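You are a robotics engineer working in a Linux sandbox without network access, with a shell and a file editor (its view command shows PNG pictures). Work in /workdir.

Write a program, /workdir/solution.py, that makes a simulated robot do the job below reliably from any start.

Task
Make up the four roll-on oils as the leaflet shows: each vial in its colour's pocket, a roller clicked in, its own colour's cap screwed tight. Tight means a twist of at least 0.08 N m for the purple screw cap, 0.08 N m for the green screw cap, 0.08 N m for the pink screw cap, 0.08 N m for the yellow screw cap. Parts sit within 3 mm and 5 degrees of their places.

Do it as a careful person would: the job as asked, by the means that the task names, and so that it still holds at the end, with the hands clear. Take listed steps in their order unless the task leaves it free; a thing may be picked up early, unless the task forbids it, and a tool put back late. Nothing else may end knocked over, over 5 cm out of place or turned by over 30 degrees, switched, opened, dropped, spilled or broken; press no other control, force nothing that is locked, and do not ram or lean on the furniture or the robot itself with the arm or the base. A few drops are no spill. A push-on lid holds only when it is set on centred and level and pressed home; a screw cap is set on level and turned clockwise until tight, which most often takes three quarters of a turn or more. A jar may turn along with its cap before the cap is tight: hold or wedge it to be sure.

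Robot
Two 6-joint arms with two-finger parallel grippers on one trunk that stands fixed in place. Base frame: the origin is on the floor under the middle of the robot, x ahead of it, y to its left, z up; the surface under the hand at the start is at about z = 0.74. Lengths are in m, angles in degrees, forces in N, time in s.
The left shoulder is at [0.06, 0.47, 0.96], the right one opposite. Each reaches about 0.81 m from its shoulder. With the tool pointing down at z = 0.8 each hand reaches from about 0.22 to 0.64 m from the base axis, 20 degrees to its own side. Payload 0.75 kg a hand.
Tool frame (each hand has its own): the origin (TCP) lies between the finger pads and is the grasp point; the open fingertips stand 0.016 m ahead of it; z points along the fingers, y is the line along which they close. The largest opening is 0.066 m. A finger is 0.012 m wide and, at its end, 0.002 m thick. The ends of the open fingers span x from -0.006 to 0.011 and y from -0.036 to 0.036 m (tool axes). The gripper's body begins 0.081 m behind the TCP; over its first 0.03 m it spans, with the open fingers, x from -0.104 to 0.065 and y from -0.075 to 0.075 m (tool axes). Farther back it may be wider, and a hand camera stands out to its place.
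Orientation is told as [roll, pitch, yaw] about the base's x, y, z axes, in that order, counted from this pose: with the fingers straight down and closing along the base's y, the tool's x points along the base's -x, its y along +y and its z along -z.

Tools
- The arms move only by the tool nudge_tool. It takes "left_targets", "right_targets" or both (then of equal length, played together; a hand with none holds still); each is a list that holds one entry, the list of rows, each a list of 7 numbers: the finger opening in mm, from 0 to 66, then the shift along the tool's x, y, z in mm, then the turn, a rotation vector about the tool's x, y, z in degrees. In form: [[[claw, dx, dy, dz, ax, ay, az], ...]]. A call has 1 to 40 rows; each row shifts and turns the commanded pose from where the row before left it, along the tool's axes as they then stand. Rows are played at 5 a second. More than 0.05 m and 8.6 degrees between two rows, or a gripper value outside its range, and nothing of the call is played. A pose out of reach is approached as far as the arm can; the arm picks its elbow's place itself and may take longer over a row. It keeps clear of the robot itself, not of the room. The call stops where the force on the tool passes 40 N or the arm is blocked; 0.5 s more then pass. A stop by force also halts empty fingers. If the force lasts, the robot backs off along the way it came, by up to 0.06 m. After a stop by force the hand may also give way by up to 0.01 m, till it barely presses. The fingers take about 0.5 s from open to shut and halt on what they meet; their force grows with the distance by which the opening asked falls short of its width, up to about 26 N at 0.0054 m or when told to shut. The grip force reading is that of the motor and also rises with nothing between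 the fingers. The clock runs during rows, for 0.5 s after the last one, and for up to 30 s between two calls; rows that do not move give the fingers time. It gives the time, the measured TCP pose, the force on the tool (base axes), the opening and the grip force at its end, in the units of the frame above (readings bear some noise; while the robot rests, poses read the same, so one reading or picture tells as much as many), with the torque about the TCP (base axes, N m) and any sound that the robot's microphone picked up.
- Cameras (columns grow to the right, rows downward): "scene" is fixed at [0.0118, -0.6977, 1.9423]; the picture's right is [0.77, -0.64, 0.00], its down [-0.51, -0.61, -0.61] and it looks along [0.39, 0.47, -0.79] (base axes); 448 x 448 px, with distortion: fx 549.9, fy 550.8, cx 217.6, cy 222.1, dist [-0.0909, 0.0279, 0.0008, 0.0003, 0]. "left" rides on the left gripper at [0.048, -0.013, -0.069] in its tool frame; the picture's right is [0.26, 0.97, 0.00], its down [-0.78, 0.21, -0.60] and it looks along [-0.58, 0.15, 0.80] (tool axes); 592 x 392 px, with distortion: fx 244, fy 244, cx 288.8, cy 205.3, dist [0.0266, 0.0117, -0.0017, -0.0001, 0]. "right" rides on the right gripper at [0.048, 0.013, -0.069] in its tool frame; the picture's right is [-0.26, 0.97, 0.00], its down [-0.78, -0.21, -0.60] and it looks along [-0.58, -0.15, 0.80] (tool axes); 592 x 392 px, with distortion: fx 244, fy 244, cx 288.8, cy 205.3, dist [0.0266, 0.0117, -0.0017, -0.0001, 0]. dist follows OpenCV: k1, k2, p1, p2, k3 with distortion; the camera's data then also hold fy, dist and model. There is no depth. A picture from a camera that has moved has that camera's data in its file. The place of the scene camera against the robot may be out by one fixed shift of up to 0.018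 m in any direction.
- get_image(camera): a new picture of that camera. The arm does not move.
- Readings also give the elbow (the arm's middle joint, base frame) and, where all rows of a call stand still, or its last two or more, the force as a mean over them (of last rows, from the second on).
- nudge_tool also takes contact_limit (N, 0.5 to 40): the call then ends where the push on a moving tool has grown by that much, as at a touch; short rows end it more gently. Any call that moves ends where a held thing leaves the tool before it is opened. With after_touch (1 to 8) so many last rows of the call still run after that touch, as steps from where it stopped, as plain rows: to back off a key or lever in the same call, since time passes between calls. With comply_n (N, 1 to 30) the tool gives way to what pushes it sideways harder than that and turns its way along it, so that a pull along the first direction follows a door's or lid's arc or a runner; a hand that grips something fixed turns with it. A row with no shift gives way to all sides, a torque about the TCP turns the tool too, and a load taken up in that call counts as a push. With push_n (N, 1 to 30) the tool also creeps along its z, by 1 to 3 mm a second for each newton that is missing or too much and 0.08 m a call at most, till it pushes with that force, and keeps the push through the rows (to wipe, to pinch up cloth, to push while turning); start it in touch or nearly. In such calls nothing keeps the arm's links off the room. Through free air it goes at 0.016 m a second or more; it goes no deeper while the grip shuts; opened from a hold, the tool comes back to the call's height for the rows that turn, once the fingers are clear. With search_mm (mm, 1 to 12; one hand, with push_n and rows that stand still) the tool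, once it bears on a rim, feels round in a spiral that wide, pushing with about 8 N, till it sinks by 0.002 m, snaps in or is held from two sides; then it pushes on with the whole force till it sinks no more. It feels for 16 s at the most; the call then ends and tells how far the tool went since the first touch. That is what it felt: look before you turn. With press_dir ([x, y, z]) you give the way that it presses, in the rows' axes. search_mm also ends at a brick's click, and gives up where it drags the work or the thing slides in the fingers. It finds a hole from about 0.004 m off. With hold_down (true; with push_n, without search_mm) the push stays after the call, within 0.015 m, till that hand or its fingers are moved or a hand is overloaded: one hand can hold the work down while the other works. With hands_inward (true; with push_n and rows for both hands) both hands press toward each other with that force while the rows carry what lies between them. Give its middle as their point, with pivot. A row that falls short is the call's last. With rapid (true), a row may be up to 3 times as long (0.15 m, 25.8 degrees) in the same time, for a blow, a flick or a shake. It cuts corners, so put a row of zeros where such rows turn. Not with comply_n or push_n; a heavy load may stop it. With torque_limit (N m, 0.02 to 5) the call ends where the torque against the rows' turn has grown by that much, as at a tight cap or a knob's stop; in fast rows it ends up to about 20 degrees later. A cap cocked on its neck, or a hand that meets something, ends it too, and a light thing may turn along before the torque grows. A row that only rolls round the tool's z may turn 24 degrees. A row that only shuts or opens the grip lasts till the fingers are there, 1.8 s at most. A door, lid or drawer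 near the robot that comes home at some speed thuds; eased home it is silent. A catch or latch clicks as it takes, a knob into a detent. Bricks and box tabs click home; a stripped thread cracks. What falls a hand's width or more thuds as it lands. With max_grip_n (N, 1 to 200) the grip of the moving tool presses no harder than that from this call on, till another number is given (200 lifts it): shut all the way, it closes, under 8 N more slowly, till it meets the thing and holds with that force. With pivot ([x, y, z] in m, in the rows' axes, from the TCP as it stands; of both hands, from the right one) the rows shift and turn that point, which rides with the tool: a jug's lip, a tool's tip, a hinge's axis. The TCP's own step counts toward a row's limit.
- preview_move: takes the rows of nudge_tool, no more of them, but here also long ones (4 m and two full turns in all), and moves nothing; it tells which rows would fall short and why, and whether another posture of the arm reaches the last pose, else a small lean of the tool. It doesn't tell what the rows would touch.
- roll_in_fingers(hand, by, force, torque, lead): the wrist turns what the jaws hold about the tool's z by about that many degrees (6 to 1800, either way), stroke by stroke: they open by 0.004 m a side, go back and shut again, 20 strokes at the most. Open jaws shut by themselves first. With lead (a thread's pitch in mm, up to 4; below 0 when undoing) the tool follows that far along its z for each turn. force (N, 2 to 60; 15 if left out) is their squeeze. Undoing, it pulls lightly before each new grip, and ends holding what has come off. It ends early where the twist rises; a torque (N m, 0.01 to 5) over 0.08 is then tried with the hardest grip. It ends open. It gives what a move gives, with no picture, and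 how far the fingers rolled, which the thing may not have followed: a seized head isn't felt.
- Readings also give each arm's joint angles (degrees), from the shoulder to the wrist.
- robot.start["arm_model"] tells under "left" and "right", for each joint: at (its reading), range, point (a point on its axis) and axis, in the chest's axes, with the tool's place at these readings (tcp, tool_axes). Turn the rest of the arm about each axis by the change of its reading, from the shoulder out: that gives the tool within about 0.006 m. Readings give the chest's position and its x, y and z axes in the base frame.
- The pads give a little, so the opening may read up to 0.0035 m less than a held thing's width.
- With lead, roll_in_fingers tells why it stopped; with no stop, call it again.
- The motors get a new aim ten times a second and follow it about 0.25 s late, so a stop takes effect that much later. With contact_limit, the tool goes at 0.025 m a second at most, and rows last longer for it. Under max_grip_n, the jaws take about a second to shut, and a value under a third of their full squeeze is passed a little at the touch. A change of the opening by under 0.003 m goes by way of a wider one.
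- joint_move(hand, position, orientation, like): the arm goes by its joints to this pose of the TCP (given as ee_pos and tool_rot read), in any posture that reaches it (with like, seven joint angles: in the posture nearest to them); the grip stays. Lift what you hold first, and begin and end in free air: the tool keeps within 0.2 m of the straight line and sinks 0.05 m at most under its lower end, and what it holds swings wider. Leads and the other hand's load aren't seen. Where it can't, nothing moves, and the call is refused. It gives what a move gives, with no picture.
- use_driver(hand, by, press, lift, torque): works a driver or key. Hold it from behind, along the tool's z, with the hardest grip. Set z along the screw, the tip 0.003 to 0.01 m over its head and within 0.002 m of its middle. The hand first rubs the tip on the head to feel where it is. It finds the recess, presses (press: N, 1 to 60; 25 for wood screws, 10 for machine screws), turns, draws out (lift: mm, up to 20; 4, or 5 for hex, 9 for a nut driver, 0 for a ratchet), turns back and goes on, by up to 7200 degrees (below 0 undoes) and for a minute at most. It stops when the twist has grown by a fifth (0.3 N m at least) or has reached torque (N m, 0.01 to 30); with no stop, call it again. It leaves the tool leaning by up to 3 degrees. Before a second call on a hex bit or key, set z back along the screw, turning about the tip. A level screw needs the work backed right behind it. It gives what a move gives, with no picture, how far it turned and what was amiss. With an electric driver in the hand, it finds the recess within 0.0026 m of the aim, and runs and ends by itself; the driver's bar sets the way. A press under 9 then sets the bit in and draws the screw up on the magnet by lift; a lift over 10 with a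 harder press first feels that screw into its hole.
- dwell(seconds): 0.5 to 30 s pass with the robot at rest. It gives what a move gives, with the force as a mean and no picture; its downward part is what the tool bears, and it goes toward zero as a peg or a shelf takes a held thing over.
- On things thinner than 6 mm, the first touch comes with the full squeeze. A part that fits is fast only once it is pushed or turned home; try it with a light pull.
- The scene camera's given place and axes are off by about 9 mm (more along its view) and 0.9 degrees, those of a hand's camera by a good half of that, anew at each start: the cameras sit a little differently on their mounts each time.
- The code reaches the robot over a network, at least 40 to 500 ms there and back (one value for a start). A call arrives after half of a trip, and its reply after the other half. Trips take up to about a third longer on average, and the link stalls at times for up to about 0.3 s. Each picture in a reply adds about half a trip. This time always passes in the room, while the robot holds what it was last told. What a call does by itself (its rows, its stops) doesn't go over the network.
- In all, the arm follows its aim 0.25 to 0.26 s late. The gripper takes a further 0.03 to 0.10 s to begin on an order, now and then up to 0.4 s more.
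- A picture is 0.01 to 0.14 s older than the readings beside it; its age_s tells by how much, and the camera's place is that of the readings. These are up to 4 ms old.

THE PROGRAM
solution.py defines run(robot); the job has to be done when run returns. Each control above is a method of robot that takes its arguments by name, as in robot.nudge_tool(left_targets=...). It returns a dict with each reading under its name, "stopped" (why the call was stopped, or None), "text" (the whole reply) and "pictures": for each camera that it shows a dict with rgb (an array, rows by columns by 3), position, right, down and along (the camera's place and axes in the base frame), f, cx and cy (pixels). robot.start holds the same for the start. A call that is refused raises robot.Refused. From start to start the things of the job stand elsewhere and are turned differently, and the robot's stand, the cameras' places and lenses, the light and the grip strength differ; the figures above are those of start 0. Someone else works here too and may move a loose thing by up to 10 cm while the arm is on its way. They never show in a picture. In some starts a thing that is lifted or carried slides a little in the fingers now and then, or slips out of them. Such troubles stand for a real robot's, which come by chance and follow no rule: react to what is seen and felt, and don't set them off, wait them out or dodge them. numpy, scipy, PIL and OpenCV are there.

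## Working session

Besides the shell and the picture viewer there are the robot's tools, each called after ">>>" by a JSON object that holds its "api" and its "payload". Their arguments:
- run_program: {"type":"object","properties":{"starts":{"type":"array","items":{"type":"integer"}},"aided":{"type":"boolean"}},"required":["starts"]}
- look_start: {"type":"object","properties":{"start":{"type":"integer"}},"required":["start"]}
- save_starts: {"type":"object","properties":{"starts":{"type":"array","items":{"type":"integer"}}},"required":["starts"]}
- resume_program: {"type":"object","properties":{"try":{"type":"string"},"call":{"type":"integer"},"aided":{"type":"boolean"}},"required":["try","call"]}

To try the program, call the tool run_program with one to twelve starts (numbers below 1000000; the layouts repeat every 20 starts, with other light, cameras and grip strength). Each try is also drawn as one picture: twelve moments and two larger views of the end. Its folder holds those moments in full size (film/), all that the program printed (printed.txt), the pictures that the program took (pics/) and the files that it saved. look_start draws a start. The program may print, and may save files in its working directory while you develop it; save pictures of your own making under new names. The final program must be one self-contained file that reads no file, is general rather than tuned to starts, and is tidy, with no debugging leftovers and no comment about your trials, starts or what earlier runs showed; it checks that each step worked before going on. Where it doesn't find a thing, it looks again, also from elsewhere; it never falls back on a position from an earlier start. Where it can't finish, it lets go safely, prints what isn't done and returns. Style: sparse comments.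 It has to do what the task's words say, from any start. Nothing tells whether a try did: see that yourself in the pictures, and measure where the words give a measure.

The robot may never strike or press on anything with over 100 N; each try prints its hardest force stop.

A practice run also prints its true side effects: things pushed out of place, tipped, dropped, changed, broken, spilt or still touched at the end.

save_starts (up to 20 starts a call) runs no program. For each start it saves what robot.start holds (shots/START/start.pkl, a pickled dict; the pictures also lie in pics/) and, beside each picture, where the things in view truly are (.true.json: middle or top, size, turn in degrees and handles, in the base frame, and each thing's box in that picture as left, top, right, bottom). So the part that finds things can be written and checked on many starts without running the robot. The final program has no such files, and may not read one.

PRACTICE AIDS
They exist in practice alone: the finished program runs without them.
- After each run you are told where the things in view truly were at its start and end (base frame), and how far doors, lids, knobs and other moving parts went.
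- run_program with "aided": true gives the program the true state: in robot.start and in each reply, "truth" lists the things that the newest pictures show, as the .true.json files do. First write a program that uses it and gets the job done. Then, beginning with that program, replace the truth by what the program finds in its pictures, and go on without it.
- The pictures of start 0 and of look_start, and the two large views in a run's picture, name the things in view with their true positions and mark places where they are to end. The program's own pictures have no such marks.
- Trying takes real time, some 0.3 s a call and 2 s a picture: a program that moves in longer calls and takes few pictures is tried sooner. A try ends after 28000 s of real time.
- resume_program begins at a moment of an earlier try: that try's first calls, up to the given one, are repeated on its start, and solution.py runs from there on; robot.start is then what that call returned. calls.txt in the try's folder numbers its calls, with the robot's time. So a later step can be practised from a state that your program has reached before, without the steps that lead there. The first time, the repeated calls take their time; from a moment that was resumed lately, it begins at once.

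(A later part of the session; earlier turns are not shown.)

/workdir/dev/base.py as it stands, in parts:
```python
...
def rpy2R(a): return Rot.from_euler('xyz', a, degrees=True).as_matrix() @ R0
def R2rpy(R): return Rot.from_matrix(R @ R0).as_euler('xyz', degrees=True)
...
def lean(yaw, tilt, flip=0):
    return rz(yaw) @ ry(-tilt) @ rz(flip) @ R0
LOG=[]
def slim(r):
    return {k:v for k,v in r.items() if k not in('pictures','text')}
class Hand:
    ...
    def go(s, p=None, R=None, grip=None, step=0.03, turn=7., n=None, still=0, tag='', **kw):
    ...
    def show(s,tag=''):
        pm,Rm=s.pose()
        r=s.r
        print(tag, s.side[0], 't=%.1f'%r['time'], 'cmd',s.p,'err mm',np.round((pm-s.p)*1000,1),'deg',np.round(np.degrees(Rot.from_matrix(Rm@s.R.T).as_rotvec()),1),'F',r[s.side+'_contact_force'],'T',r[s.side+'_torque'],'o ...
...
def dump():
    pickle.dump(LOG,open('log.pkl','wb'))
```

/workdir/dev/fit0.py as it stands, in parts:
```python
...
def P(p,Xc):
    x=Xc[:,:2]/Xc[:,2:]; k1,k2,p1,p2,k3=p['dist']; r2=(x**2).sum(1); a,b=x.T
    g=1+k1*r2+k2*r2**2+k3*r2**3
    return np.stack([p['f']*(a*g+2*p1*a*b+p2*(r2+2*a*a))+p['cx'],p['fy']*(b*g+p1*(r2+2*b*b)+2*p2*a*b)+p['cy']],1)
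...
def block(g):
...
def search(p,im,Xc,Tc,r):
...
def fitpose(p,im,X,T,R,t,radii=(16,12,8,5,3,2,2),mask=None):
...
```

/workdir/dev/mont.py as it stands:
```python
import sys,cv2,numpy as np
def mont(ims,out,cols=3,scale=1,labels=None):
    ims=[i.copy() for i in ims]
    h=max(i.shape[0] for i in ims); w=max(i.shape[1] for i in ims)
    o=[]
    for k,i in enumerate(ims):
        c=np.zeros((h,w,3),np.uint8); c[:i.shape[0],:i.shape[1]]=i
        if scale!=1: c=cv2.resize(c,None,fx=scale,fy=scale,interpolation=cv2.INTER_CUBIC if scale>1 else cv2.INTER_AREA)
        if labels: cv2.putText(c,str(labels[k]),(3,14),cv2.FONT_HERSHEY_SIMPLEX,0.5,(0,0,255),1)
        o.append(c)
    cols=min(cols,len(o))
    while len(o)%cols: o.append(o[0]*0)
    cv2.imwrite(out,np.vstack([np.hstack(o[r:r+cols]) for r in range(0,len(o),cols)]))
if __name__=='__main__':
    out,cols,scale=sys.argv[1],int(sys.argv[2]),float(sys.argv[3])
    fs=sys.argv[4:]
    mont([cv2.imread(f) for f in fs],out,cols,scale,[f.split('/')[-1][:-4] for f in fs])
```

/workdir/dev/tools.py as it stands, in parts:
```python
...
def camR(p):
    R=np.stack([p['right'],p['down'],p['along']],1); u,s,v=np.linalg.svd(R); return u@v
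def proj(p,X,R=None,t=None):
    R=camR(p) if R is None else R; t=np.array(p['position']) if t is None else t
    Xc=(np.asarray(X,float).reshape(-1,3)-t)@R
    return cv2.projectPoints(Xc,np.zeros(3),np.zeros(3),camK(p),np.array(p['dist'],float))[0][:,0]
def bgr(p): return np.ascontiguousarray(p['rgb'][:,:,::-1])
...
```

View /workdir/my/b.png

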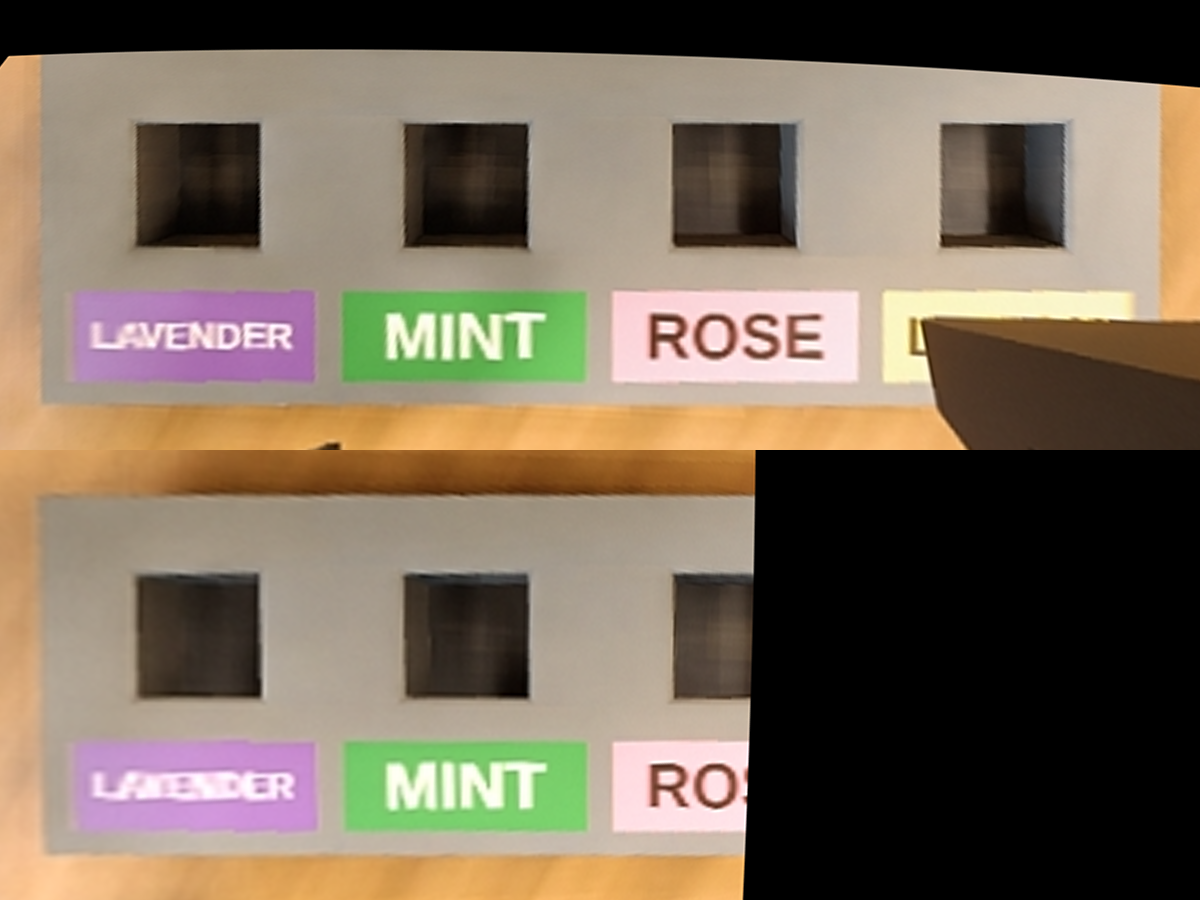

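```bash
cd /workdir; cat > dev/a2.py <<'EOF'
from fit0 import *
L=dict(pickle.load(open('runs/005_start8/log.pkl','rb')))
D=pickle.load(open('my/D.pkl','rb'))
dark=np.max([d[0]['rgb'].max(2) for d in D],0)<110
mask=cv2.dilate(dark.astype('u1'),np.ones((7,7)))>0
def blk(G):
    X,T,kind=block(np.r_[G[:6],.224,.072]); X[kind==0,2]=G[6]; X[kind==1,2]=G[7]; return X,T,kind
G=np.array([.0537,.0486,-.0312,-.0133,.025,.0076,0,0])
for it in range(3):
    X,T,kind=blk(G); M=[]
    for d in D:
        p,im,R,t=d; R,t,m,n,ok,res=fitpose(p,im,X,T,R,t,(4,3,2),mask); d[2:]=R,t; M.append((m,n,ok))
    def f(x):
        X,_,_=blk(x[:8]); o=[]
        for k,(d,(m,n,ok)) in enumerate(zip(D[:16],M)):
            y=x[8+6*k:14+6*k]
            o.append(((P(d[0],X[ok]@(Rot.from_rotvec(y[:3]).as_matrix()@d[2]).T+d[3]+y[3:])-m[ok])*n[ok]).sum(1))
        return np.concatenate(o)
    s=least_squares(f,np.r_[G,np.zeros(96)],loss='cauchy',f_scale=.4,x_scale=.001,max_nfev=15)
    G=s.x[:8]; print(G*1000,np.median(abs(s.fun)))
Rb=Rot.from_euler('z',-149,degrees=True).as_matrix(); c=np.array([.387,-.089,.768])
out=[]
for k,d in enumerate(D):
    p,im,R,t=d; R,t,m,n,ok,res=fitpose(p,im,X,T,R,t,(2,),mask)
    Rc=Rb@R.T; tc=c-Rc@t
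    r=L['r%d'%k]; tcp=np.array(r['right_ee_pos']); dR=Rc@camR(p).T
    e=tc+dR@(tcp-p['position'])-tcp
    print(k,(abs(res)<.7).sum(),'rot',np.degrees(Rot.from_matrix(dR).as_rotvec()).round(2),'tcp',(e*1000).round(1),r['right_joint angles'])
    out.append((Rc,tc,r))
pickle.dump(out,open('my/T.pkl','wb'))
EOF
python dev/a2.py
```

```text
[ 54.1108  48.9196 -31.0435 -12.9694  25.0076   8.0378   0.5473  -1.2549] 0.09947475077712378
[ 54.1154  48.9163 -31.0461 -12.9747  25.0092   8.0341   0.5612  -1.2736] 0.08507285534754559
[ 54.117   48.9206 -31.0458 -12.9734  25.0102   8.0355   0.556   -1.274 ] 0.08666610849576714Traceback (most recent call last):
  File "/workdir/dev/a2.py", line 26, in <module>
    r=L['r%d'%k]; tcp=np.array(r['right_ee_pos']); dR=Rc@camR(p).T
                               ~^^^^^^^^^^^^^^^^
KeyError: 'right_ee_pos'
```

```bash
cd /workdir; python - <<'EOF'
import re
s=open('dev/a2.py').read()
s=s.replace("for it in range(3):","for it in range(1):").replace("G=np.array([.0537,.0486,-.0312,-.0133,.025,.0076,0,0])","G=np.array([.054,.049,-.031,-.013,.025,.008,0.0005,-.0012])").replace("G=s.x[:8]; print","print")
s=s.replace("out=[]\n","""out=[]
import re
ls=[l for l in open('runs/005_start8/printed.txt') if 'cmd' in l]
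i0=11
ls=ls[i0-1:i0+14]+ls[i0+16:i0+31]
Q=[eval(re.search(r'q (\\[.*?\\])',l).group(1)) for l in ls]
""").replace("r=L['r%d'%k]; tcp=np.array(r['right_ee_pos']);","r={'right_joint angles':Q[k]}; Rm=np.array([[-0.26, 0.97, 0.00],[-0.78, -0.21, -0.60],[-0.58, -0.15, 0.80]]).T; tcp=p['position']-camR(p)@Rm.T@[.048,.013,-.069];").replace("out.append((Rc,tc,r))","out.append((Rc,tc,Q[k],camR(p),p['position']))")
s=s.replace("    out.append","    print(L['r0'].keys()) if k==0 else 0\n    out.append")
open('dev/a2.py','w').write(s)
EOF
python dev/a2.py
```

```text
[ 54.   49.  -31.  -13.   25.    8.    0.5  -1.2] 0.08975836958718394
0 166 rot [-0.42  0.19 -0.62] tcp [10.3 -2.9 -0.7] [47.6, 37.2, 0.0, 71.1, -0.1, 71.7, 47.0]
dict_keys(['stopped', 'text', 'taken', 'truth', 'pictures'])
1 186 rot [-0.51  0.15 -0.56] tcp [ 9.3  4.9 -1.1] [49.0, 38.9, 0.0, 68.0, -0.2, 73.3, 4.1]
2 200 rot [-0.28  0.33 -0.61] tcp [ 3.6  9.7 -1.4] [50.6, 39.0, 0.0, 69.8, -0.3, 72.2, -39.0]
3 240 rot [-0.06  0.45 -0.68] tcp [-4.2  8.6 -1. ] [51.4, 37.5, 0.0, 73.9, -0.3, 70.5, -83.2]
4 215 rot [-0.09  0.42 -0.67] tcp [-4.3  8.5 -1.3] [51.5, 39.0, 0.0, 77.3, -0.4, 63.2, -83.2]
5 167 rot [-0.04  0.26 -0.67] tcp [ 3.5  9.5 -1.1] [50.8, 41.8, 0.0, 72.8, -0.3, 65.7, -39.4]
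6 181 rot [-0.29  0.37 -0.59] tcp [10.   4.5 -1.2] [49.2, 42.7, 0.0, 71.0, -0.3, 66.4, 4.0]
7 141 rot [-0.41  0.22 -0.64] tcp [10.5 -3.5 -1.1] [47.7, 42.8, 0.0, 73.1, -0.1, 65.2, 47.2]
8 156 rot [-0.56  0.07 -0.66] tcp [ 5.1 -9.9 -0.7] [47.1, 40.8, 0.0, 78.1, 0.0, 62.9, 91.4]
9 263 rot [-0.23  0.05 -0.7 ] tcp [  5.2 -10.    1.2] [57.1, 40.8, 0.0, 74.6, -15.8, 69.0, 108.1]
10 195 rot [-0.13  0.06 -0.7 ] tcp [10.5 -4.1  1.9] [58.9, 31.6, 0.0, 95.5, -24.2, 47.0, 74.7]
11 223 rot [-0.06  0.53 -0.59] tcp [9.9 3.7 1.9] [50.5, 25.3, 0.0, 106.3, -4.3, 30.0, 8.7]
12 223 rot [ 0.16  0.83 -0.45] tcp [4.  9.3 2.5] [40.7, 27.3, 0.0, 99.9, 23.0, 41.6, -65.0]
13 156 rot [-0.7  -0.07 -0.6 ] tcp [ 3.4  9.5 -4.2] [55.6, 58.0, 0.0, 40.8, -8.4, 93.8, -34.0]
14 167 rot [ 0.03  0.44 -0.54] tcp [ 9.7  4.1 -2.8] [48.7, 59.5, 0.0, 34.9, 0.5, 96.6, 3.2]
15 210 rot [-0.08  0.51 -0.59] tcp [ 4.1  9.4 -1.1] [49.3, 37.9, 0.0, 77.1, -0.6, 64.9, -40.2]
16 207 rot [-0.08  0.51 -0.6 ] tcp [ 4.   9.2 -1.1] [49.1, 38.5, 0.0, 76.8, -0.4, 64.9, -40.7]
17 208 rot [-0.08  0.47 -0.59] tcp [ 3.7  9.4 -1.3] [48.7, 38.9, 0.0, 76.0, -0.3, 65.3, -41.1]
18 207 rot [-0.01  0.49 -0.61] tcp [ 3.9  9.4 -1. ] [48.7, 38.9, 0.0, 76.2, -0.3, 65.2, -41.1]
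19 205 rot [-0.08  0.49 -0.59] tcp [ 3.9  9.3 -1.3] [49.1, 38.9, 0.0, 77.2, -0.3, 64.7, -40.8]
20 206 rot [-0.07  0.48 -0.61] tcp [ 3.8  9.4 -1.3] [49.4, 38.9, 0.0, 77.0, -0.3, 64.7, -40.5]
21 202 rot [-0.07  0.42 -0.64] tcp [ 3.8  9.4 -1.2] [49.7, 39.0, 0.0, 75.7, -0.3, 65.4, -40.2]
22 199 rot [-0.1   0.4  -0.62] tcp [ 3.9  9.3 -1.1] [49.7, 39.1, 0.0, 75.9, -0.3, 65.3, -40.2]
23 206 rot [-0.11  0.43 -0.59] tcp [ 4.   9.3 -1.3] [49.4, 39.1, 0.0, 77.0, -0.3, 64.8, -40.4]
24 208 rot [-0.06  0.47 -0.6 ] tcp [ 3.7  9.2 -1.3] [49.3, 39.1, 0.0, 77.1, -0.3, 65.3, -40.5]
25 214 rot [-0.11  0.43 -0.6 ] tcp [ 3.8  9.2 -1.6] [49.3, 38.9, 0.0, 77.1, -0.3, 66.5, -40.5]
26 219 rot [-0.11  0.44 -0.59] tcp [ 3.6  9.5 -1.6] [49.3, 38.2, 0.0, 76.7, -0.3, 67.6, -40.5]
27 214 rot [-0.08  0.45 -0.58] tcp [ 3.8  9.5 -1.4] [49.3, 38.1, 0.0, 76.7, -0.3, 67.1, -40.5]
28 210 rot [-0.04  0.52 -0.6 ] tcp [ 3.7  9.4 -1.3] [49.3, 38.1, 0.0, 76.9, -0.3, 65.8, -40.5]
29 209 rot [-0.13  0.48 -0.6 ] tcp [ 3.7  9.7 -1.1] [49.3, 38.1, 0.0, 77.1, -0.3, 64.9, -40.5]
```

```bash
cd /workdir; python - <<'EOF'
import sys; sys.path.insert(0,'dev')
from tools import *
from base import rpy2R
for i in range(0,20,2):
    d=pickle.load(open(f'shots/{i}/start.pkl','rb'))
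    s=''
    for h in('left','right'):
        p=d['pictures'][h]; R=rpy2R(d[h+'_tool_rot']); t=np.array(d[h+'_ee_pos'])
        s+=str((R.T@(p['position']-t)*1000).round(1))+str(Rot.from_matrix(R.T@camR(p)).as_euler('xyz',degrees=True).round(1))+str((p['f'],p['cx'],p['cy']))
    print(i,s,p['dist'])
ims=[cv2.imread(f'shots/{i}/pics/000_right.png') for i in range(20)]
mont(ims,'my/a.png',5,.64,list(range(20)))
EOF
```

```text
0 [ 47.5 -12.3 -70.4][-36.6   0.   75.2](244.0, 288.8, 205.3)[ 48.1  13.2 -69.8][-36.6   0.  104.8](244.0, 288.8, 205.3) [ 0.0266  0.0117 -0.0017 -0.0001  0.    ]
2 [ 47.8 -12.2 -70.4][-36.7  -0.1  75.1](244.0, 288.8, 205.3)[ 48.4  13.2 -70. ][-36.6  -0.  104.8](244.0, 288.8, 205.3) [ 0.0266  0.0117 -0.0017 -0.0001  0.    ]
4 [ 47.5 -13.1 -70.5][-36.5   0.   75.1](244.0, 288.8, 205.3)[ 47.1  12.8 -69.6][-36.6  -0.1 104.8](244.0, 288.8, 205.3) [ 0.0266  0.0117 -0.0017 -0.0001  0.    ]
6 [ 47.9 -12.4 -70.6][-36.7   0.1  75.2](244.0, 288.8, 205.3)[ 48.5  12.7 -70.2][-36.6   0.1 104.9](244.0, 288.8, 205.3) [ 0.0266  0.0117 -0.0017 -0.0001  0.    ]
8 [ 48.4 -12.8 -70. ][-36.7  -0.1  75.2](244.0, 288.8, 205.3)[ 49.5  12.6 -68.5][-36.7   0.  104.9](244.0, 288.8, 205.3) [ 0.0266  0.0117 -0.0017 -0.0001  0.    ]
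10 [ 47.4 -12.6 -70.7][-36.5  -0.1  75.1](244.0, 288.8, 205.3)[ 47.3  13.2 -70.2][-36.5  -0.1 104.8](244.0, 288.8, 205.3) [ 0.0266  0.0117 -0.0017 -0.0001  0.    ]
12 [ 47.4 -12.5 -70.3][-36.6   0.   75.1](244.0, 288.8, 205.3)[ 47.4  13.5 -69.9][-36.6   0.  104.8](244.0, 288.8, 205.3) [ 0.0266  0.0117 -0.0017 -0.0001  0.    ]
14 [ 47.3 -12.6 -70.7][-36.6   0.   75.2](244.0, 288.8, 205.3)[ 47.4  12.9 -70.1][-36.7  -0.  104.9](244.0, 288.8, 205.3) [ 0.0266  0.0117 -0.0017 -0.0001  0.    ]
16 [ 48.  -11.9 -70.3][-36.7   0.   75.2](244.0, 288.8, 205.3)[ 48.4  12.7 -69.9][-36.7   0.  104.8](244.0, 288.8, 205.3) [ 0.0266  0.0117 -0.0017 -0.0001  0.    ]
18 [ 47.6 -13.1 -70.7][-36.7  -0.   75.1](244.0, 288.8, 205.3)[ 47.1  12.5 -70.2][-36.7  -0.  104.8](244.0, 288.8, 205.3) [ 0.0266  0.0117 -0.0017 -0.0001  0.    ]
```

View /workdir/my/a.png

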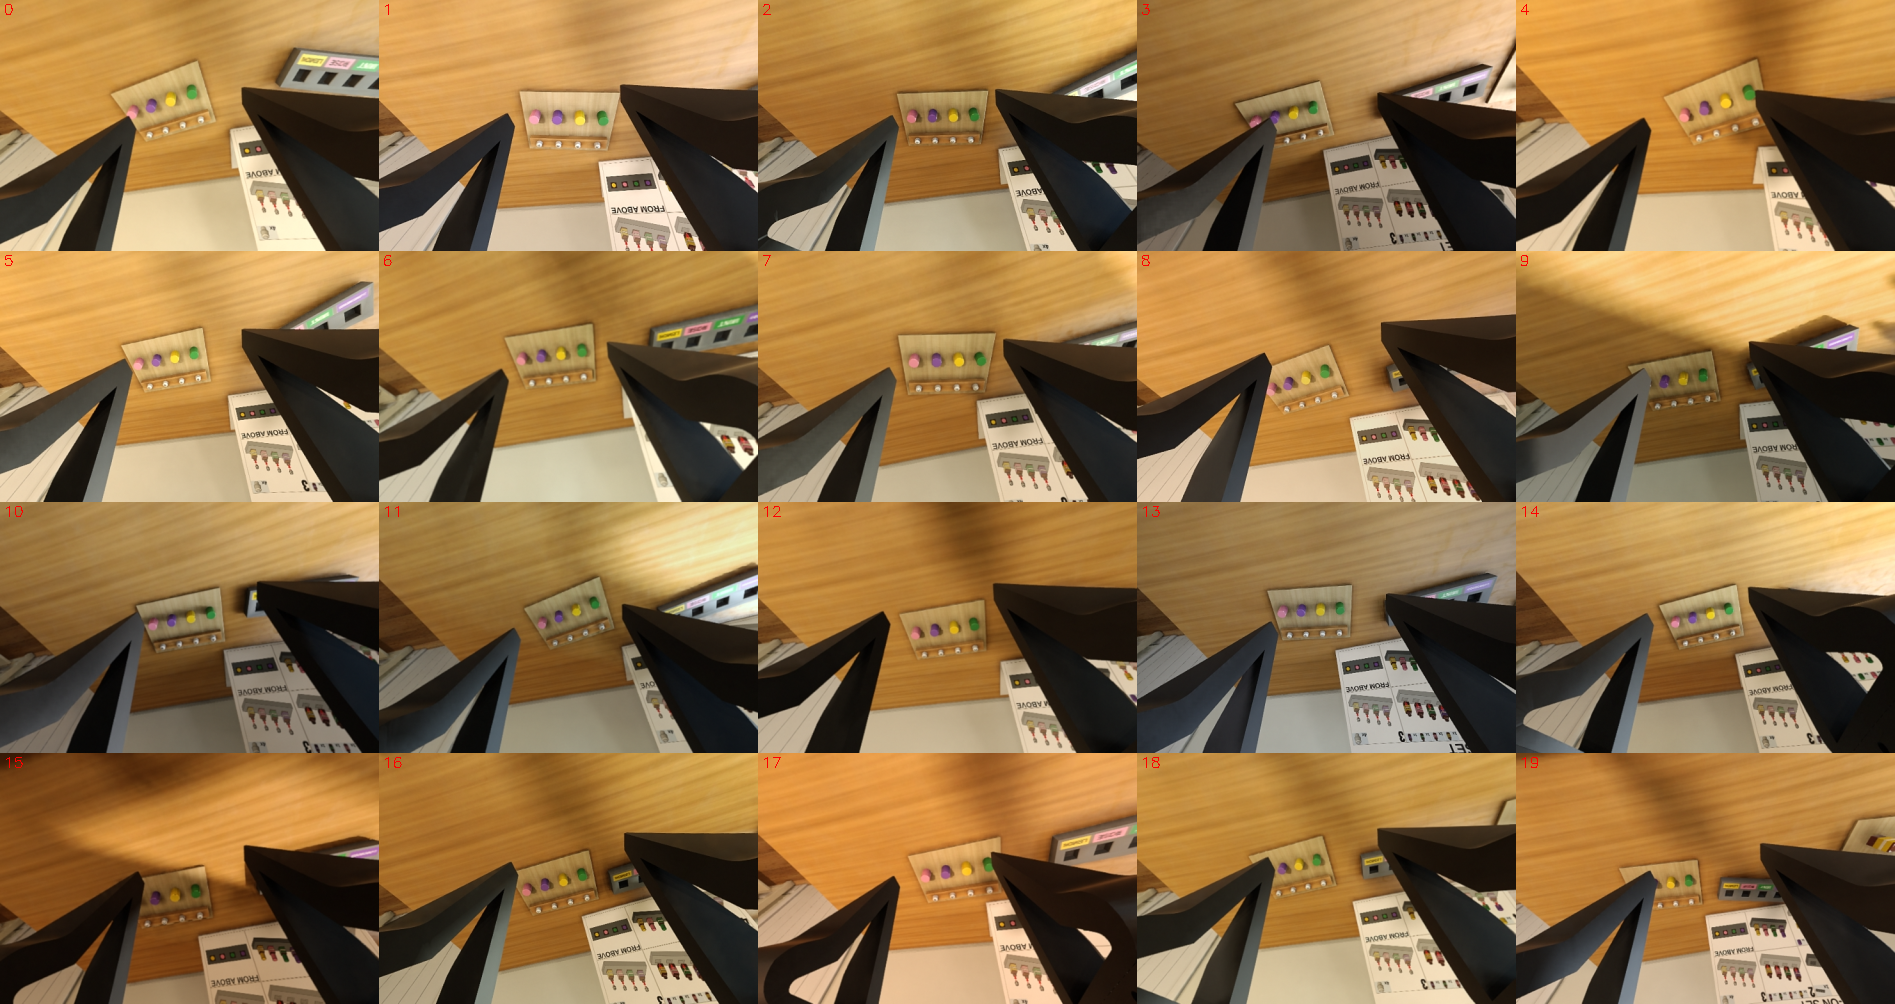

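```bash
cd /workdir; cat > dev/kin.py <<'EOF'
import numpy as np
from scipy.spatial.transform import Rotation as Rot
J6=[0,1,3,4,5,6]
def expm(w):
    t=np.linalg.norm(w)
    if t<1e-12: return np.eye(3)
    k=np.array([[0,-w[2],w[1]],[w[2],0,-w[0]],[-w[1],w[0],0]])/t
    return np.eye(3)+np.sin(t)*k+(1-np.cos(t))*k@k
class Kin:
    def __init__(s,start,side):
        m=start['arm_model'][side]; c=np.array([0,0,.96])
        s.at=np.radians(m['at'])[J6]; s.pt=np.array(m['point'])[J6]+c; s.ax=np.array(m['axis'])[J6]; s.ax/=np.linalg.norm(s.ax,axis=1)[:,None]
        s.tcp=np.array(m['tcp'])+c; u,_,v=np.linalg.svd(np.array(m['tool_axes']).T); s.R=u@v
    def fk(s,q,full=False):
        R=np.eye(3);t=np.zeros(3);A=[];Pp=[]
        for i in range(6):
            A.append(R@s.ax[i]);Pp.append(R@s.pt[i]+t)
            E=expm(s.ax[i]*(q[i]-s.at[i])); t=t+R@(s.pt[i]-E@s.pt[i]); R=R@E
        if full: return R@s.tcp+t,R@s.R,np.array(A),np.array(Pp)
        return R@s.tcp+t,R@s.R
EOF
cat > dev/a3.py <<'EOF'
from fit0 import *
from kin import *
st=pickle.load(open('shots/8/start.pkl','rb')); K=Kin(st,'right')
T=pickle.load(open('my/T.pkl','rb'))
Ms=[]
for Rc,tc,q,Rg,tg in T:
    p,R=K.fk(np.radians(q)[J6]); Ms.append(np.r_[R.T@(tg-p)*1000,Rot.from_matrix(R.T@Rg).as_euler('xyz',degrees=True)])
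Ms=np.array(Ms); print(Ms.mean(0),Ms.std(0)); print(Ms[:15].round(2))
Rm0=Rot.from_euler('xyz',Ms.mean(0)[3:],degrees=True).as_matrix(); tm0=Ms.mean(0)[:3]/1000
c=np.array([.387,-.089,.768])
def f(x):
    o=[]
    for Rc,tc,q,Rg,tg in T:
        q=np.radians(q)[J6]
        p0,R0,A,Pp=K.fk(q,True)
        p,R=K.fk(q+x[:6])
        Rg0=Rg; 
        dR=R@R0.T
        Rp=dR@Rg@expm(x[6:9]); tp=p+dR@(tg-p0)+R@x[9:12]
        B=expm(np.array([0,0,x[14]])); tb=B@(tc-c)+c+[x[12],x[13],0]
        o+=[(tp-tb)/.0003,Rot.from_matrix(Rp@(B@Rc).T).as_rotvec()/np.radians(.1)]
    return np.concatenate(o+[x[:6]/np.radians(1.5),x[6:9]/np.radians(.5),x[9:12]/.005,x[12:14]/.0004,x[14:15]/np.radians(.3)])
s=least_squares(f,np.zeros(15),x_scale=.001)
print(np.degrees(s.x[:9]),s.x[9:14]*1000,np.degrees(s.x[14]))
r=s.fun[:180].reshape(-1,6)*[.3,.3,.3,.1,.1,.1]; print(r[:16].round(2)); print(r.std(0))
C=np.sqrt(np.diag(np.linalg.inv(s.jac.T@s.jac))); print(np.degrees(C[:9]),C[9:12]*1000)
pickle.dump((Rm0@expm(s.x[6:9]),tm0+s.x[9:12]),open('my/mount8.pkl','wb'))
L=dict(pickle.load(open('runs/005_start8/log.pkl','rb')))
g=lambda n:list(L[n]['pictures'].values())[0]
gam=lambda im:(255*(im/255.)**.6).astype('u1')
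mont([gam(bgr(g('g%d'%k))) for k in(66,36,24,14)],'my/a.png',2,1.5)
EOF
python dev/a3.py
```

```text
[ 49.5479  13.1899 -68.6861 -36.6665  -0.0894 104.9108] [0.2717 0.3838 0.3276 0.054  0.0694 0.0485]
[[ 49.42  12.58 -68.88 -36.74   0.01 104.92]
 [ 49.54  13.01 -68.28 -36.71  -0.1  104.92]
 [ 49.34  13.52 -69.23 -36.7   -0.15 104.82]
 [ 49.52  13.83 -68.62 -36.58  -0.05 104.97]
 [ 49.66  13.35 -69.18 -36.56  -0.12 104.96]
 [ 49.27  13.42 -69.15 -36.74  -0.13 104.89]
 [ 49.85  12.67 -68.55 -36.68  -0.12 104.94]
 [ 49.41  12.28 -68.82 -36.72   0.05 104.96]
 [ 48.72  12.63 -68.14 -36.68   0.05 104.94]
 [ 48.95  12.8  -68.99 -36.69   0.11 104.98]
 [ 49.18  12.82 -69.15 -36.77   0.04 104.93]
 [ 49.98  13.   -68.75 -36.62  -0.08 104.93]
 [ 49.67  13.43 -68.35 -36.61  -0.13 104.78]
 [ 49.46  13.84 -68.4  -36.67  -0.08 104.85]
 [ 49.9   12.72 -68.62 -36.76  -0.06 104.91]]
[-0.1362  0.3668 -0.2713  0.1535  0.4325  0.7906 -0.1945 -0.0198  0.0917] [-9.7931 -3.003  -0.7099 -0.56   -0.5052] -0.46735436540014436
[[ 0.4  -0.62 -0.31  0.11  0.07  0.02]
 [ 0.7  -0.9  -0.15  0.34  0.14 -0.03]
 [ 0.21 -0.38 -0.06  0.15  0.09  0.01]
 [ 0.2   0.4  -0.1  -0.13  0.09  0.07]
 [ 0.22  0.23  0.21 -0.08  0.14  0.05]
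 [ 0.31  0.02 -0.08 -0.09  0.16  0.06]
 [-0.36 -0.28 -0.11  0.11 -0.08 -0.02]
 [ 0.   -0.2  -0.07  0.09  0.02  0.03]
 [ 0.73  0.07 -0.08  0.09  0.23  0.04]
 [-0.13  0.42  0.17 -0.15  0.    0.01]
 [-0.24 -0.03  0.31 -0.01 -0.02 -0.03]
 [-0.13 -0.09 -0.13  0.04 -0.08 -0.04]
 [-0.04 -0.13  0.05 -0.12 -0.02 -0.  ]
 [ 0.17 -1.3   0.14  0.54  0.23 -0.  ]
 [-0.67  0.55 -0.36 -0.31 -0.25  0.01]
 [-0.44  0.09 -0.02 -0.03 -0.08 -0.02]]
[0.2939 0.3839 0.1445 0.151  0.1028 0.0288]
[0.0467 0.0704 0.086  0.0284 0.0507 0.4792 0.027  0.2839 0.379 ] [0.1181 0.3352 0.3516]
```

View /workdir/my/a.png

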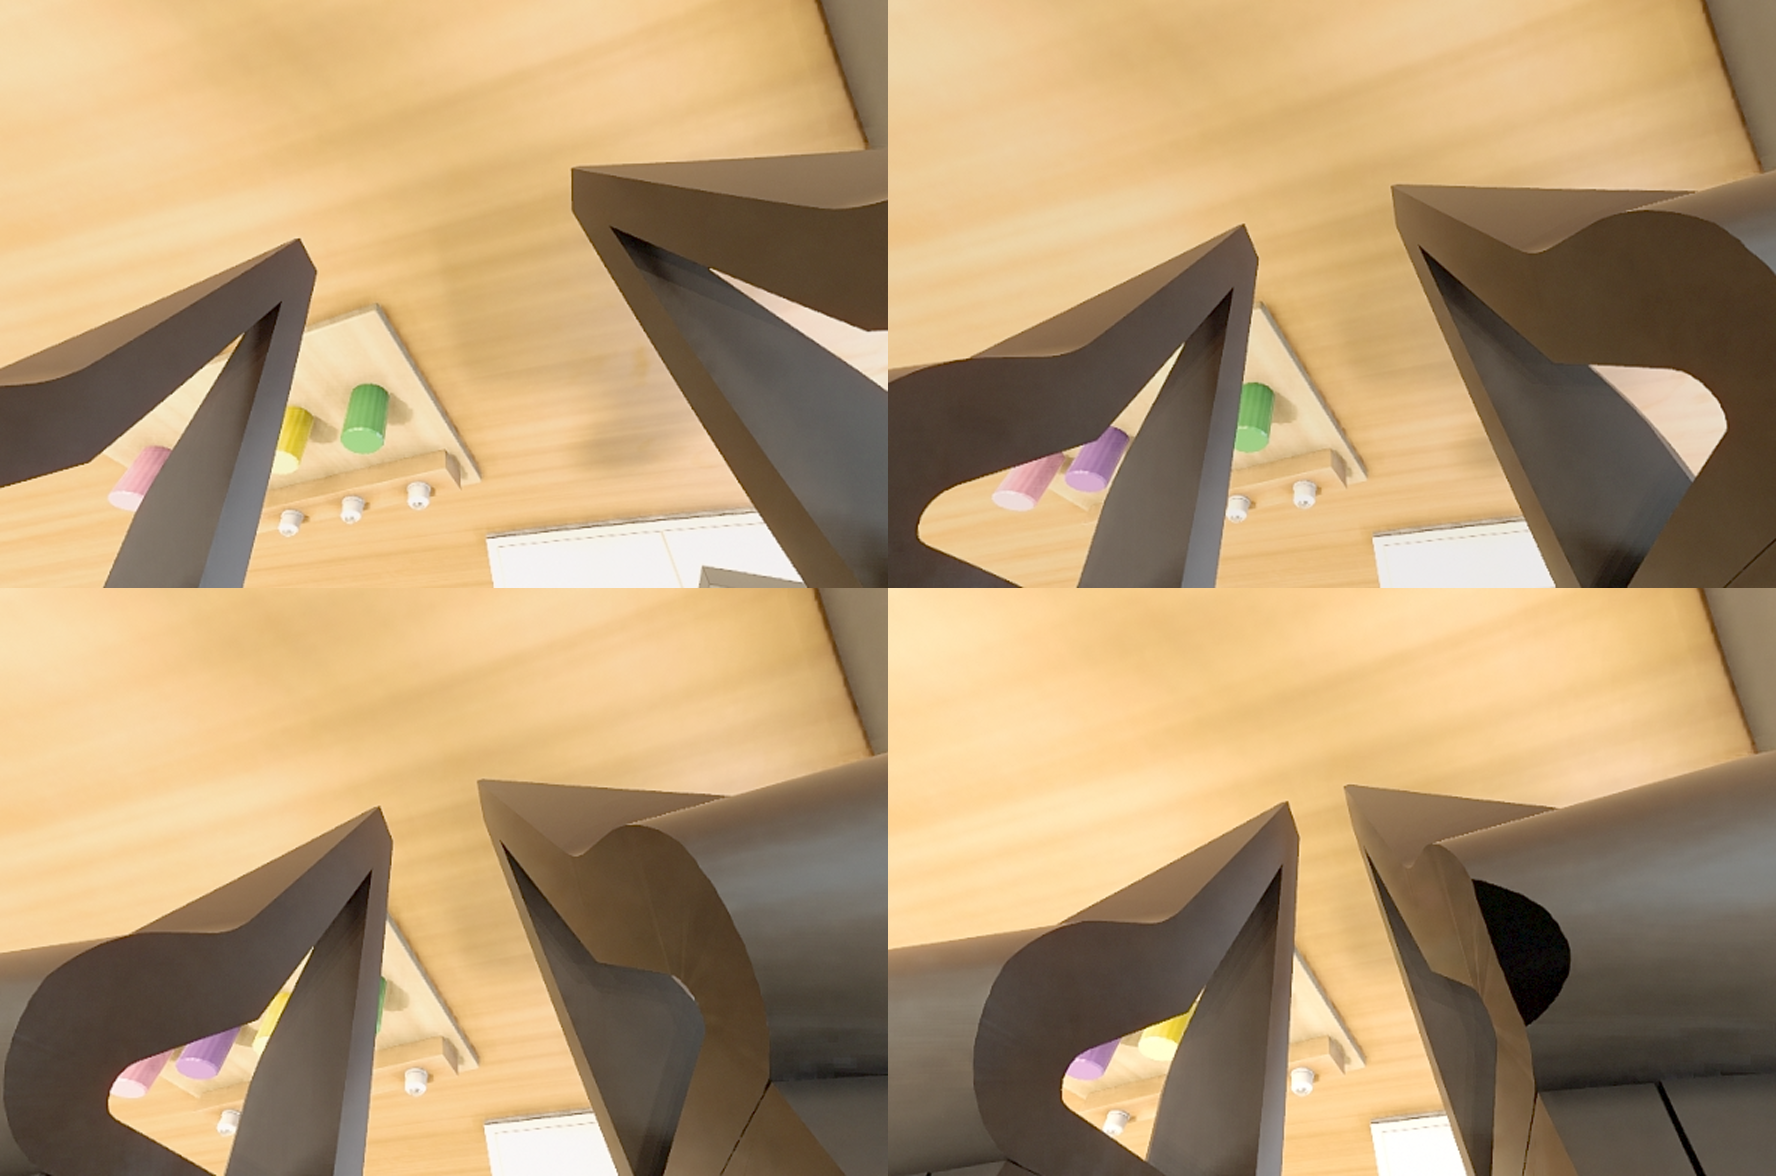

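```bash
cd /workdir; cat > dev/a4.py <<'EOF'
from fit0 import *
Rm,tm=pickle.load(open('my/mount8.pkl','rb')); print(tm)
L=dict(pickle.load(open('runs/005_start8/log.pkl','rb')))
g=lambda n:list(L[n]['pictures'].values())[0]
ops={66:.0659,50:.0496,36:.0358,24:.0237,14:.0138}
p=g('g66')
Z=lambda x,y,k:((x-888*(k%2))/1.5-.2,(y-588*(k//2))/1.5-.2)
pts={'A':{-1:[(299,238),(1243,224),(380,806),(1287,801)],1:[(572,168),(1392,184),(478,779),(1345,784)]},
 'B':{-1:[(316,271),(1258,258),(392,841),(1299,836)],1:[(572,211),(1397,226),(484,820),None]},
 'H':{-1:[(280,302),(1233,287),(372,870),(1282,865)],1:[(611,226),(1420,245),(503,842),(1366,846)]}}
for n,d in pts.items():
    for sg,l in d.items():
        def f(x): return np.concatenate([P(p,((x+[0,sg*ops[o]/2,0]-tm)@Rm)[None])[0]-Z(*q,k) for k,(o,q) in enumerate(zip((66,36,24,14),l)) if q])
        s=least_squares(f,[0,0,.01],x_scale=.001); print(n,sg,s.x*1000,s.fun.round(1))
EOF
python dev/a4.py
```

```text
[ 0.0398  0.0102 -0.0694]
A -1 [ 8.911   0.2768 13.8924] [-0.1  0.3  0.5 -0.  -0.4 -0.1  0.  -0.2]
A 1 [ 8.5063  0.6373 15.4285] [-0.3 -1.1  0.   0.3  0.   0.2  0.2  0.6]
B -1 [-0.6118  0.2877 13.6473] [-0.   0.  -0.1  0.1  0.2 -0.2 -0.1  0.1]
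B 1 [-1.6881  0.2212 14.8237] [-0.  -0.3 -0.2  0.1  0.2  0.1]
H -1 [ 2.9892 -1.2603 -4.6802] [ 0.2  0.3 -0.1  0.5 -0.2 -0.3  0.1 -0.4]
H 1 [ 1.6089  2.5591 -2.7692] [ 0.1  0.6  0.2  0.3 -0.5 -1.   0.2  0.1]
```

```bash
cd /workdir; cat >> dev/kin.py <<'EOF'
    def jac(s,q):
        p,R,A,Pp=s.fk(q,True)
        return p,R,np.vstack([np.cross(A,p-Pp).T,A.T])
    def ik(s,p,R,q):
        q=np.array(q,float)
        for _ in range(40):
            p0,R0_,J=s.jac(q)
            e=np.r_[p-p0,Rot.from_matrix(R@R0_.T).as_rotvec()]
            if np.abs(e).max()<1e-7: break
            d=np.linalg.solve(J.T@J+1e-6*np.eye(6),J.T@e); q+=d*min(1,.3/max(1e-9,np.abs(d).max()))
        return q
EOF
cat > dev/e4.py <<'EOF'
def run(robot):
    Hand.show=lambda s,tag='':LOG.append((tag,s.side,s.p.copy(),s.R.copy(),slim(s.r)))
    rng=np.random.default_rng(1)
    for side,sg in(('left',1),('right',-1)):
        H=Hand(robot,side); K=Kin(robot.start,side)
        H.go(tag='first',still=3)
        for k,(p,yaw,tilt) in enumerate([([.38,.06*sg,.90],-50*sg,0 if sg<0 else 20),([.56,.3*sg,.90],0,20),([.32,.15*sg,.88],-40*sg,0)]):
            R=lean(yaw,tilt)
            if k==1:
                H.r=robot.joint_move(hand=side,position=p,orientation=list(R2rpy(R))); H.p,H.R=np.array(p),R; H.show('jm')
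                print(H.r['text'][:200].replace('\n','|'))
            H.go(p=p,R=R,still=3,tag='goto')
            q=K.ik(H.p,H.R,np.radians(H.r[side+'_joint angles'])[J6])
            for it in range(24):
                dq=np.radians(rng.choice([-1,1],6)*rng.uniform(.3,2.5,6))
                pp,RR=K.fk(q+dq)
                H.go(p=pp,R=RR,n=2,still=it%3,tag='d%d'%(it%3))
            H.r=robot.dwell(seconds=10); H.show('dwell')
        H.go(p=[.35,.35*sg,.98],R=lean(0,0),tag='goto')
    LOG.append(robot.start['arm_model'])
    dump()
EOF
cat dev/base.py dev/kin.py dev/e4.py > solution.py; python - <<'EOF'
import sys; sys.path.insert(0,'dev')
from tools import *
for i in range(20):
    d=pickle.load(open(f'shots/{i}/start.pkl','rb')); s=''
    for h in('left','right'):
        p=d['pictures'][h]; t=json.load(open(f'shots/{i}/pics/000_{h}.true.json'))['things']
        e=[proj(p,x['centre'])[0]-(np.array(x['box'][:2])+x['box'][2:])/2 for x in t if 'box' in x and('cap' in x['name'] or 'vial' in x['name'] or 'ball' in x['name'])]
        s+=' %s %s'%(h,np.round(np.degrees(np.mean(e,0)/244),1) if e else None)
    print(i,s,end=';')
EOF
```

```text
0  left None right [0.5 3.1];1  left [ 3.  -0.7] right [-0.3 -0.3];2  left [-2.2 -4.2] right [0.1 0.4];3  left [-0.2 -0.4] right [5.1 0. ];4  left [-10.  -4.] right [-0.4  1.4];5  left [-0.2 -2.3] right [0.5 1.3];6  left [ 1.5 -1.9] right [-1.5  1.1];7  left [-3.8  1.9] right [ 1.9 -1.9];8  left [-7.8 -1.9] right [-0.4  0.5];9  left [-8.5 -2. ] right [-0.2  0.1];10  left [3.  3.9] right [-1.8 -1.3];11  left None right [-0.1 -1.7];12  left None right [ 1.2 -0.1];13  left [ 0.9 -0.5] right [-0.1  0.9];14  left [1.  0.5] right [ 1.5 -1.6];15  left [-15.7  -0.7] right [-2.3 -3.7];16  left [1.4 3.3] right [ 2.1 -1.5];17  left [2.2 1.6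] right [-1.   2.1];18  left [-2.4 -2.6] right [2.4 0.7];19  left [-2.5  1.4] right [11.  -3.1];
```

>>> {"api": "run_program", "payload": {"starts": [8,5]}}

```text
start 8: the program ran to its end; ended at 320 s after 162 calls; force stops 0; side effects: none; picture: runs/006_start8/film.png
truly, at the start (base frame, m): slate filling block middle [0.572, -0.056, 0.754], turned -82.0 degrees; lavender oil vial middle [0.615, 0.205, 0.784], turned -90.0 degrees; mint oil vial middle [0.535, 0.295, 0.784], turned -90.0 degrees; rose oil vial middle [0.615, 0.295, 0.784], turned -90.0 degrees; lemon oil vial middle [0.535, 0.205, 0.784], turned -90.0 degrees; roller ball middle [0.592, -0.317, 0.764], turned -83.0 degrees; purple screw cap middle [0.524, -0.426, 0.763], turned -83.0 degrees; roller ball middle [0.598, -0.367, 0.764], turned -83.0 degrees; green screw cap middle [0.512, -0.323, 0.763], turned -83.0 degrees; roller ball middle [0.604, -0.416, 0.764], turned -83.0 degrees; pink screw cap middle [0.53, -0.478, 0.763], turned -83.0 degrees; roller ball middle [0.609, -0.466, 0.764], turned -83.0 degrees; yellow screw cap middle [0.518, -0.375, 0.763], turned -83.0 degrees; roller board middle [0.551, -0.397, 0.751], turned -83.0 degrees; oil bottle board middle [0.565, 0.25, 0.744], turned -90.0 degrees
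truly, at the end (base frame, m): slate filling block middle [0.572, -0.056, 0.754], turned -82.0 degrees; lavender oil vial middle [0.615, 0.205, 0.784], turned -90.0 degrees; mint oil vial middle [0.535, 0.295, 0.784], turned -90.0 degrees; rose oil vial middle [0.615, 0.295, 0.784], turned -90.0 degrees; lemon oil vial middle [0.535, 0.205, 0.784], turned -90.0 degrees; roller ball middle [0.592, -0.317, 0.764], turned -83.0 degrees; purple screw cap middle [0.524, -0.426, 0.763], turned -83.0 degrees; roller ball middle [0.598, -0.367, 0.764], turned -83.0 degrees; green screw cap middle [0.512, -0.323, 0.763], turned -83.0 degrees; roller ball middle [0.604, -0.416, 0.764], turned -83.0 degrees; pink screw cap middle [0.53, -0.478, 0.763], turned -83.0 degrees; roller ball middle [0.609, -0.466, 0.764], turned -83.0 degrees; yellow screw cap middle [0.518, -0.375, 0.763], turned -83.0 degrees; roller board middle [0.551, -0.397, 0.751], turned -83.0 degrees; oil bottle board middle [0.565, 0.25, 0.744], turned -90.0 degrees
time: 54.9|left_ee_pos: [0.555, 0.2992, 0.8935]|left_tool_rot: [0.3, -19.3, -0.5]|left_contact_force: [-4.3, 2.1, -0.3]|left_torque: [-0.09, -0.04, 0.01]|left_opening: 0.0662|left_gripper_force: 0.0|l
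time: 215.2|left_ee_pos: [0.3488, 0.35, 0.9734]|left_tool_rot: [0.2, 1.2, -0.2]|left_contact_force: [0.1, 0.6, 0.6]|left_torque: [0.01, -0.03, -0.02]|left_opening: 0.0662|left_gripper_force: 0.1|left_

start 5: the program ran to its end; ended at 259 s after 162 calls; force stops 0; side effects: none; picture: runs/006_start5/film.png
truly, at the start (base frame, m): slate filling block middle [0.544, -0.045, 0.754], turned -67.0 degrees; lavender oil vial middle [0.603, 0.214, 0.784], turned -92.0 degrees; mint oil vial middle [0.527, 0.308, 0.784], turned -92.0 degrees; rose oil vial middle [0.607, 0.304, 0.784], turned -92.0 degrees; lemon oil vial middle [0.523, 0.218, 0.784], turned -92.0 degrees; roller ball middle [0.615, -0.315, 0.764], turned -90.0 degrees; purple screw cap middle [0.535, -0.416, 0.763], turned -90.0 degrees; roller ball middle [0.615, -0.365, 0.764], turned -90.0 degrees; green screw cap middle [0.535, -0.312, 0.763], turned -90.0 degrees; roller ball middle [0.615, -0.415, 0.764], turned -90.0 degrees; pink screw cap middle [0.535, -0.468, 0.763], turned -90.0 degrees; roller ball middle [0.615, -0.465, 0.764], turned -90.0 degrees; yellow screw cap middle [0.535, -0.364, 0.763], turned -90.0 degrees; roller board middle [0.565, -0.39, 0.751], turned -90.0 degrees; oil bottle board middle [0.555, 0.261, 0.744], turned -92.0 degrees
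truly, at the end (base frame, m): slate filling block middle [0.544, -0.045, 0.754], turned -67.0 degrees; lavender oil vial middle [0.603, 0.214, 0.784], turned -92.0 degrees; mint oil vial middle [0.527, 0.308, 0.784], turned -92.0 degrees; lemon oil vial middle [0.523, 0.218, 0.784], turned -92.0 degrees; roller ball middle [0.615, -0.315, 0.764], turned -90.0 degrees; purple screw cap middle [0.535, -0.416, 0.763], turned -90.0 degrees; roller ball middle [0.615, -0.365, 0.764], turned -90.0 degrees; green screw cap middle [0.535, -0.312, 0.763], turned -90.0 degrees; roller ball middle [0.615, -0.415, 0.764], turned -90.0 degrees; pink screw cap middle [0.535, -0.468, 0.763], turned -90.0 degrees; roller ball middle [0.615, -0.465, 0.764], turned -90.0 degrees; yellow screw cap middle [0.535, -0.364, 0.763], turned -90.0 degrees; roller board middle [0.565, -0.39, 0.751], turned -90.0 degrees; oil bottle board middle [0.555, 0.261, 0.744], turned -92.0 degrees
time: 44.6|left_ee_pos: [0.5558, 0.2995, 0.8931]|left_tool_rot: [0.2, -19.0, -0.5]|left_contact_force: [-3.2, 2.0, -0.3]|left_torque: [-0.05, -0.07, -0.02]|left_opening: 0.0662|left_gripper_force: 0.0
time: 173.8|left_ee_pos: [0.3479, 0.3507, 0.9725]|left_tool_rot: [0.3, 1.2, -0.1]|left_contact_force: [0.3, 0.8, -0.5]|left_torque: [0.02, 0.0, 0.0]|left_opening: 0.0662|left_gripper_force: 0.1|left_j
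```

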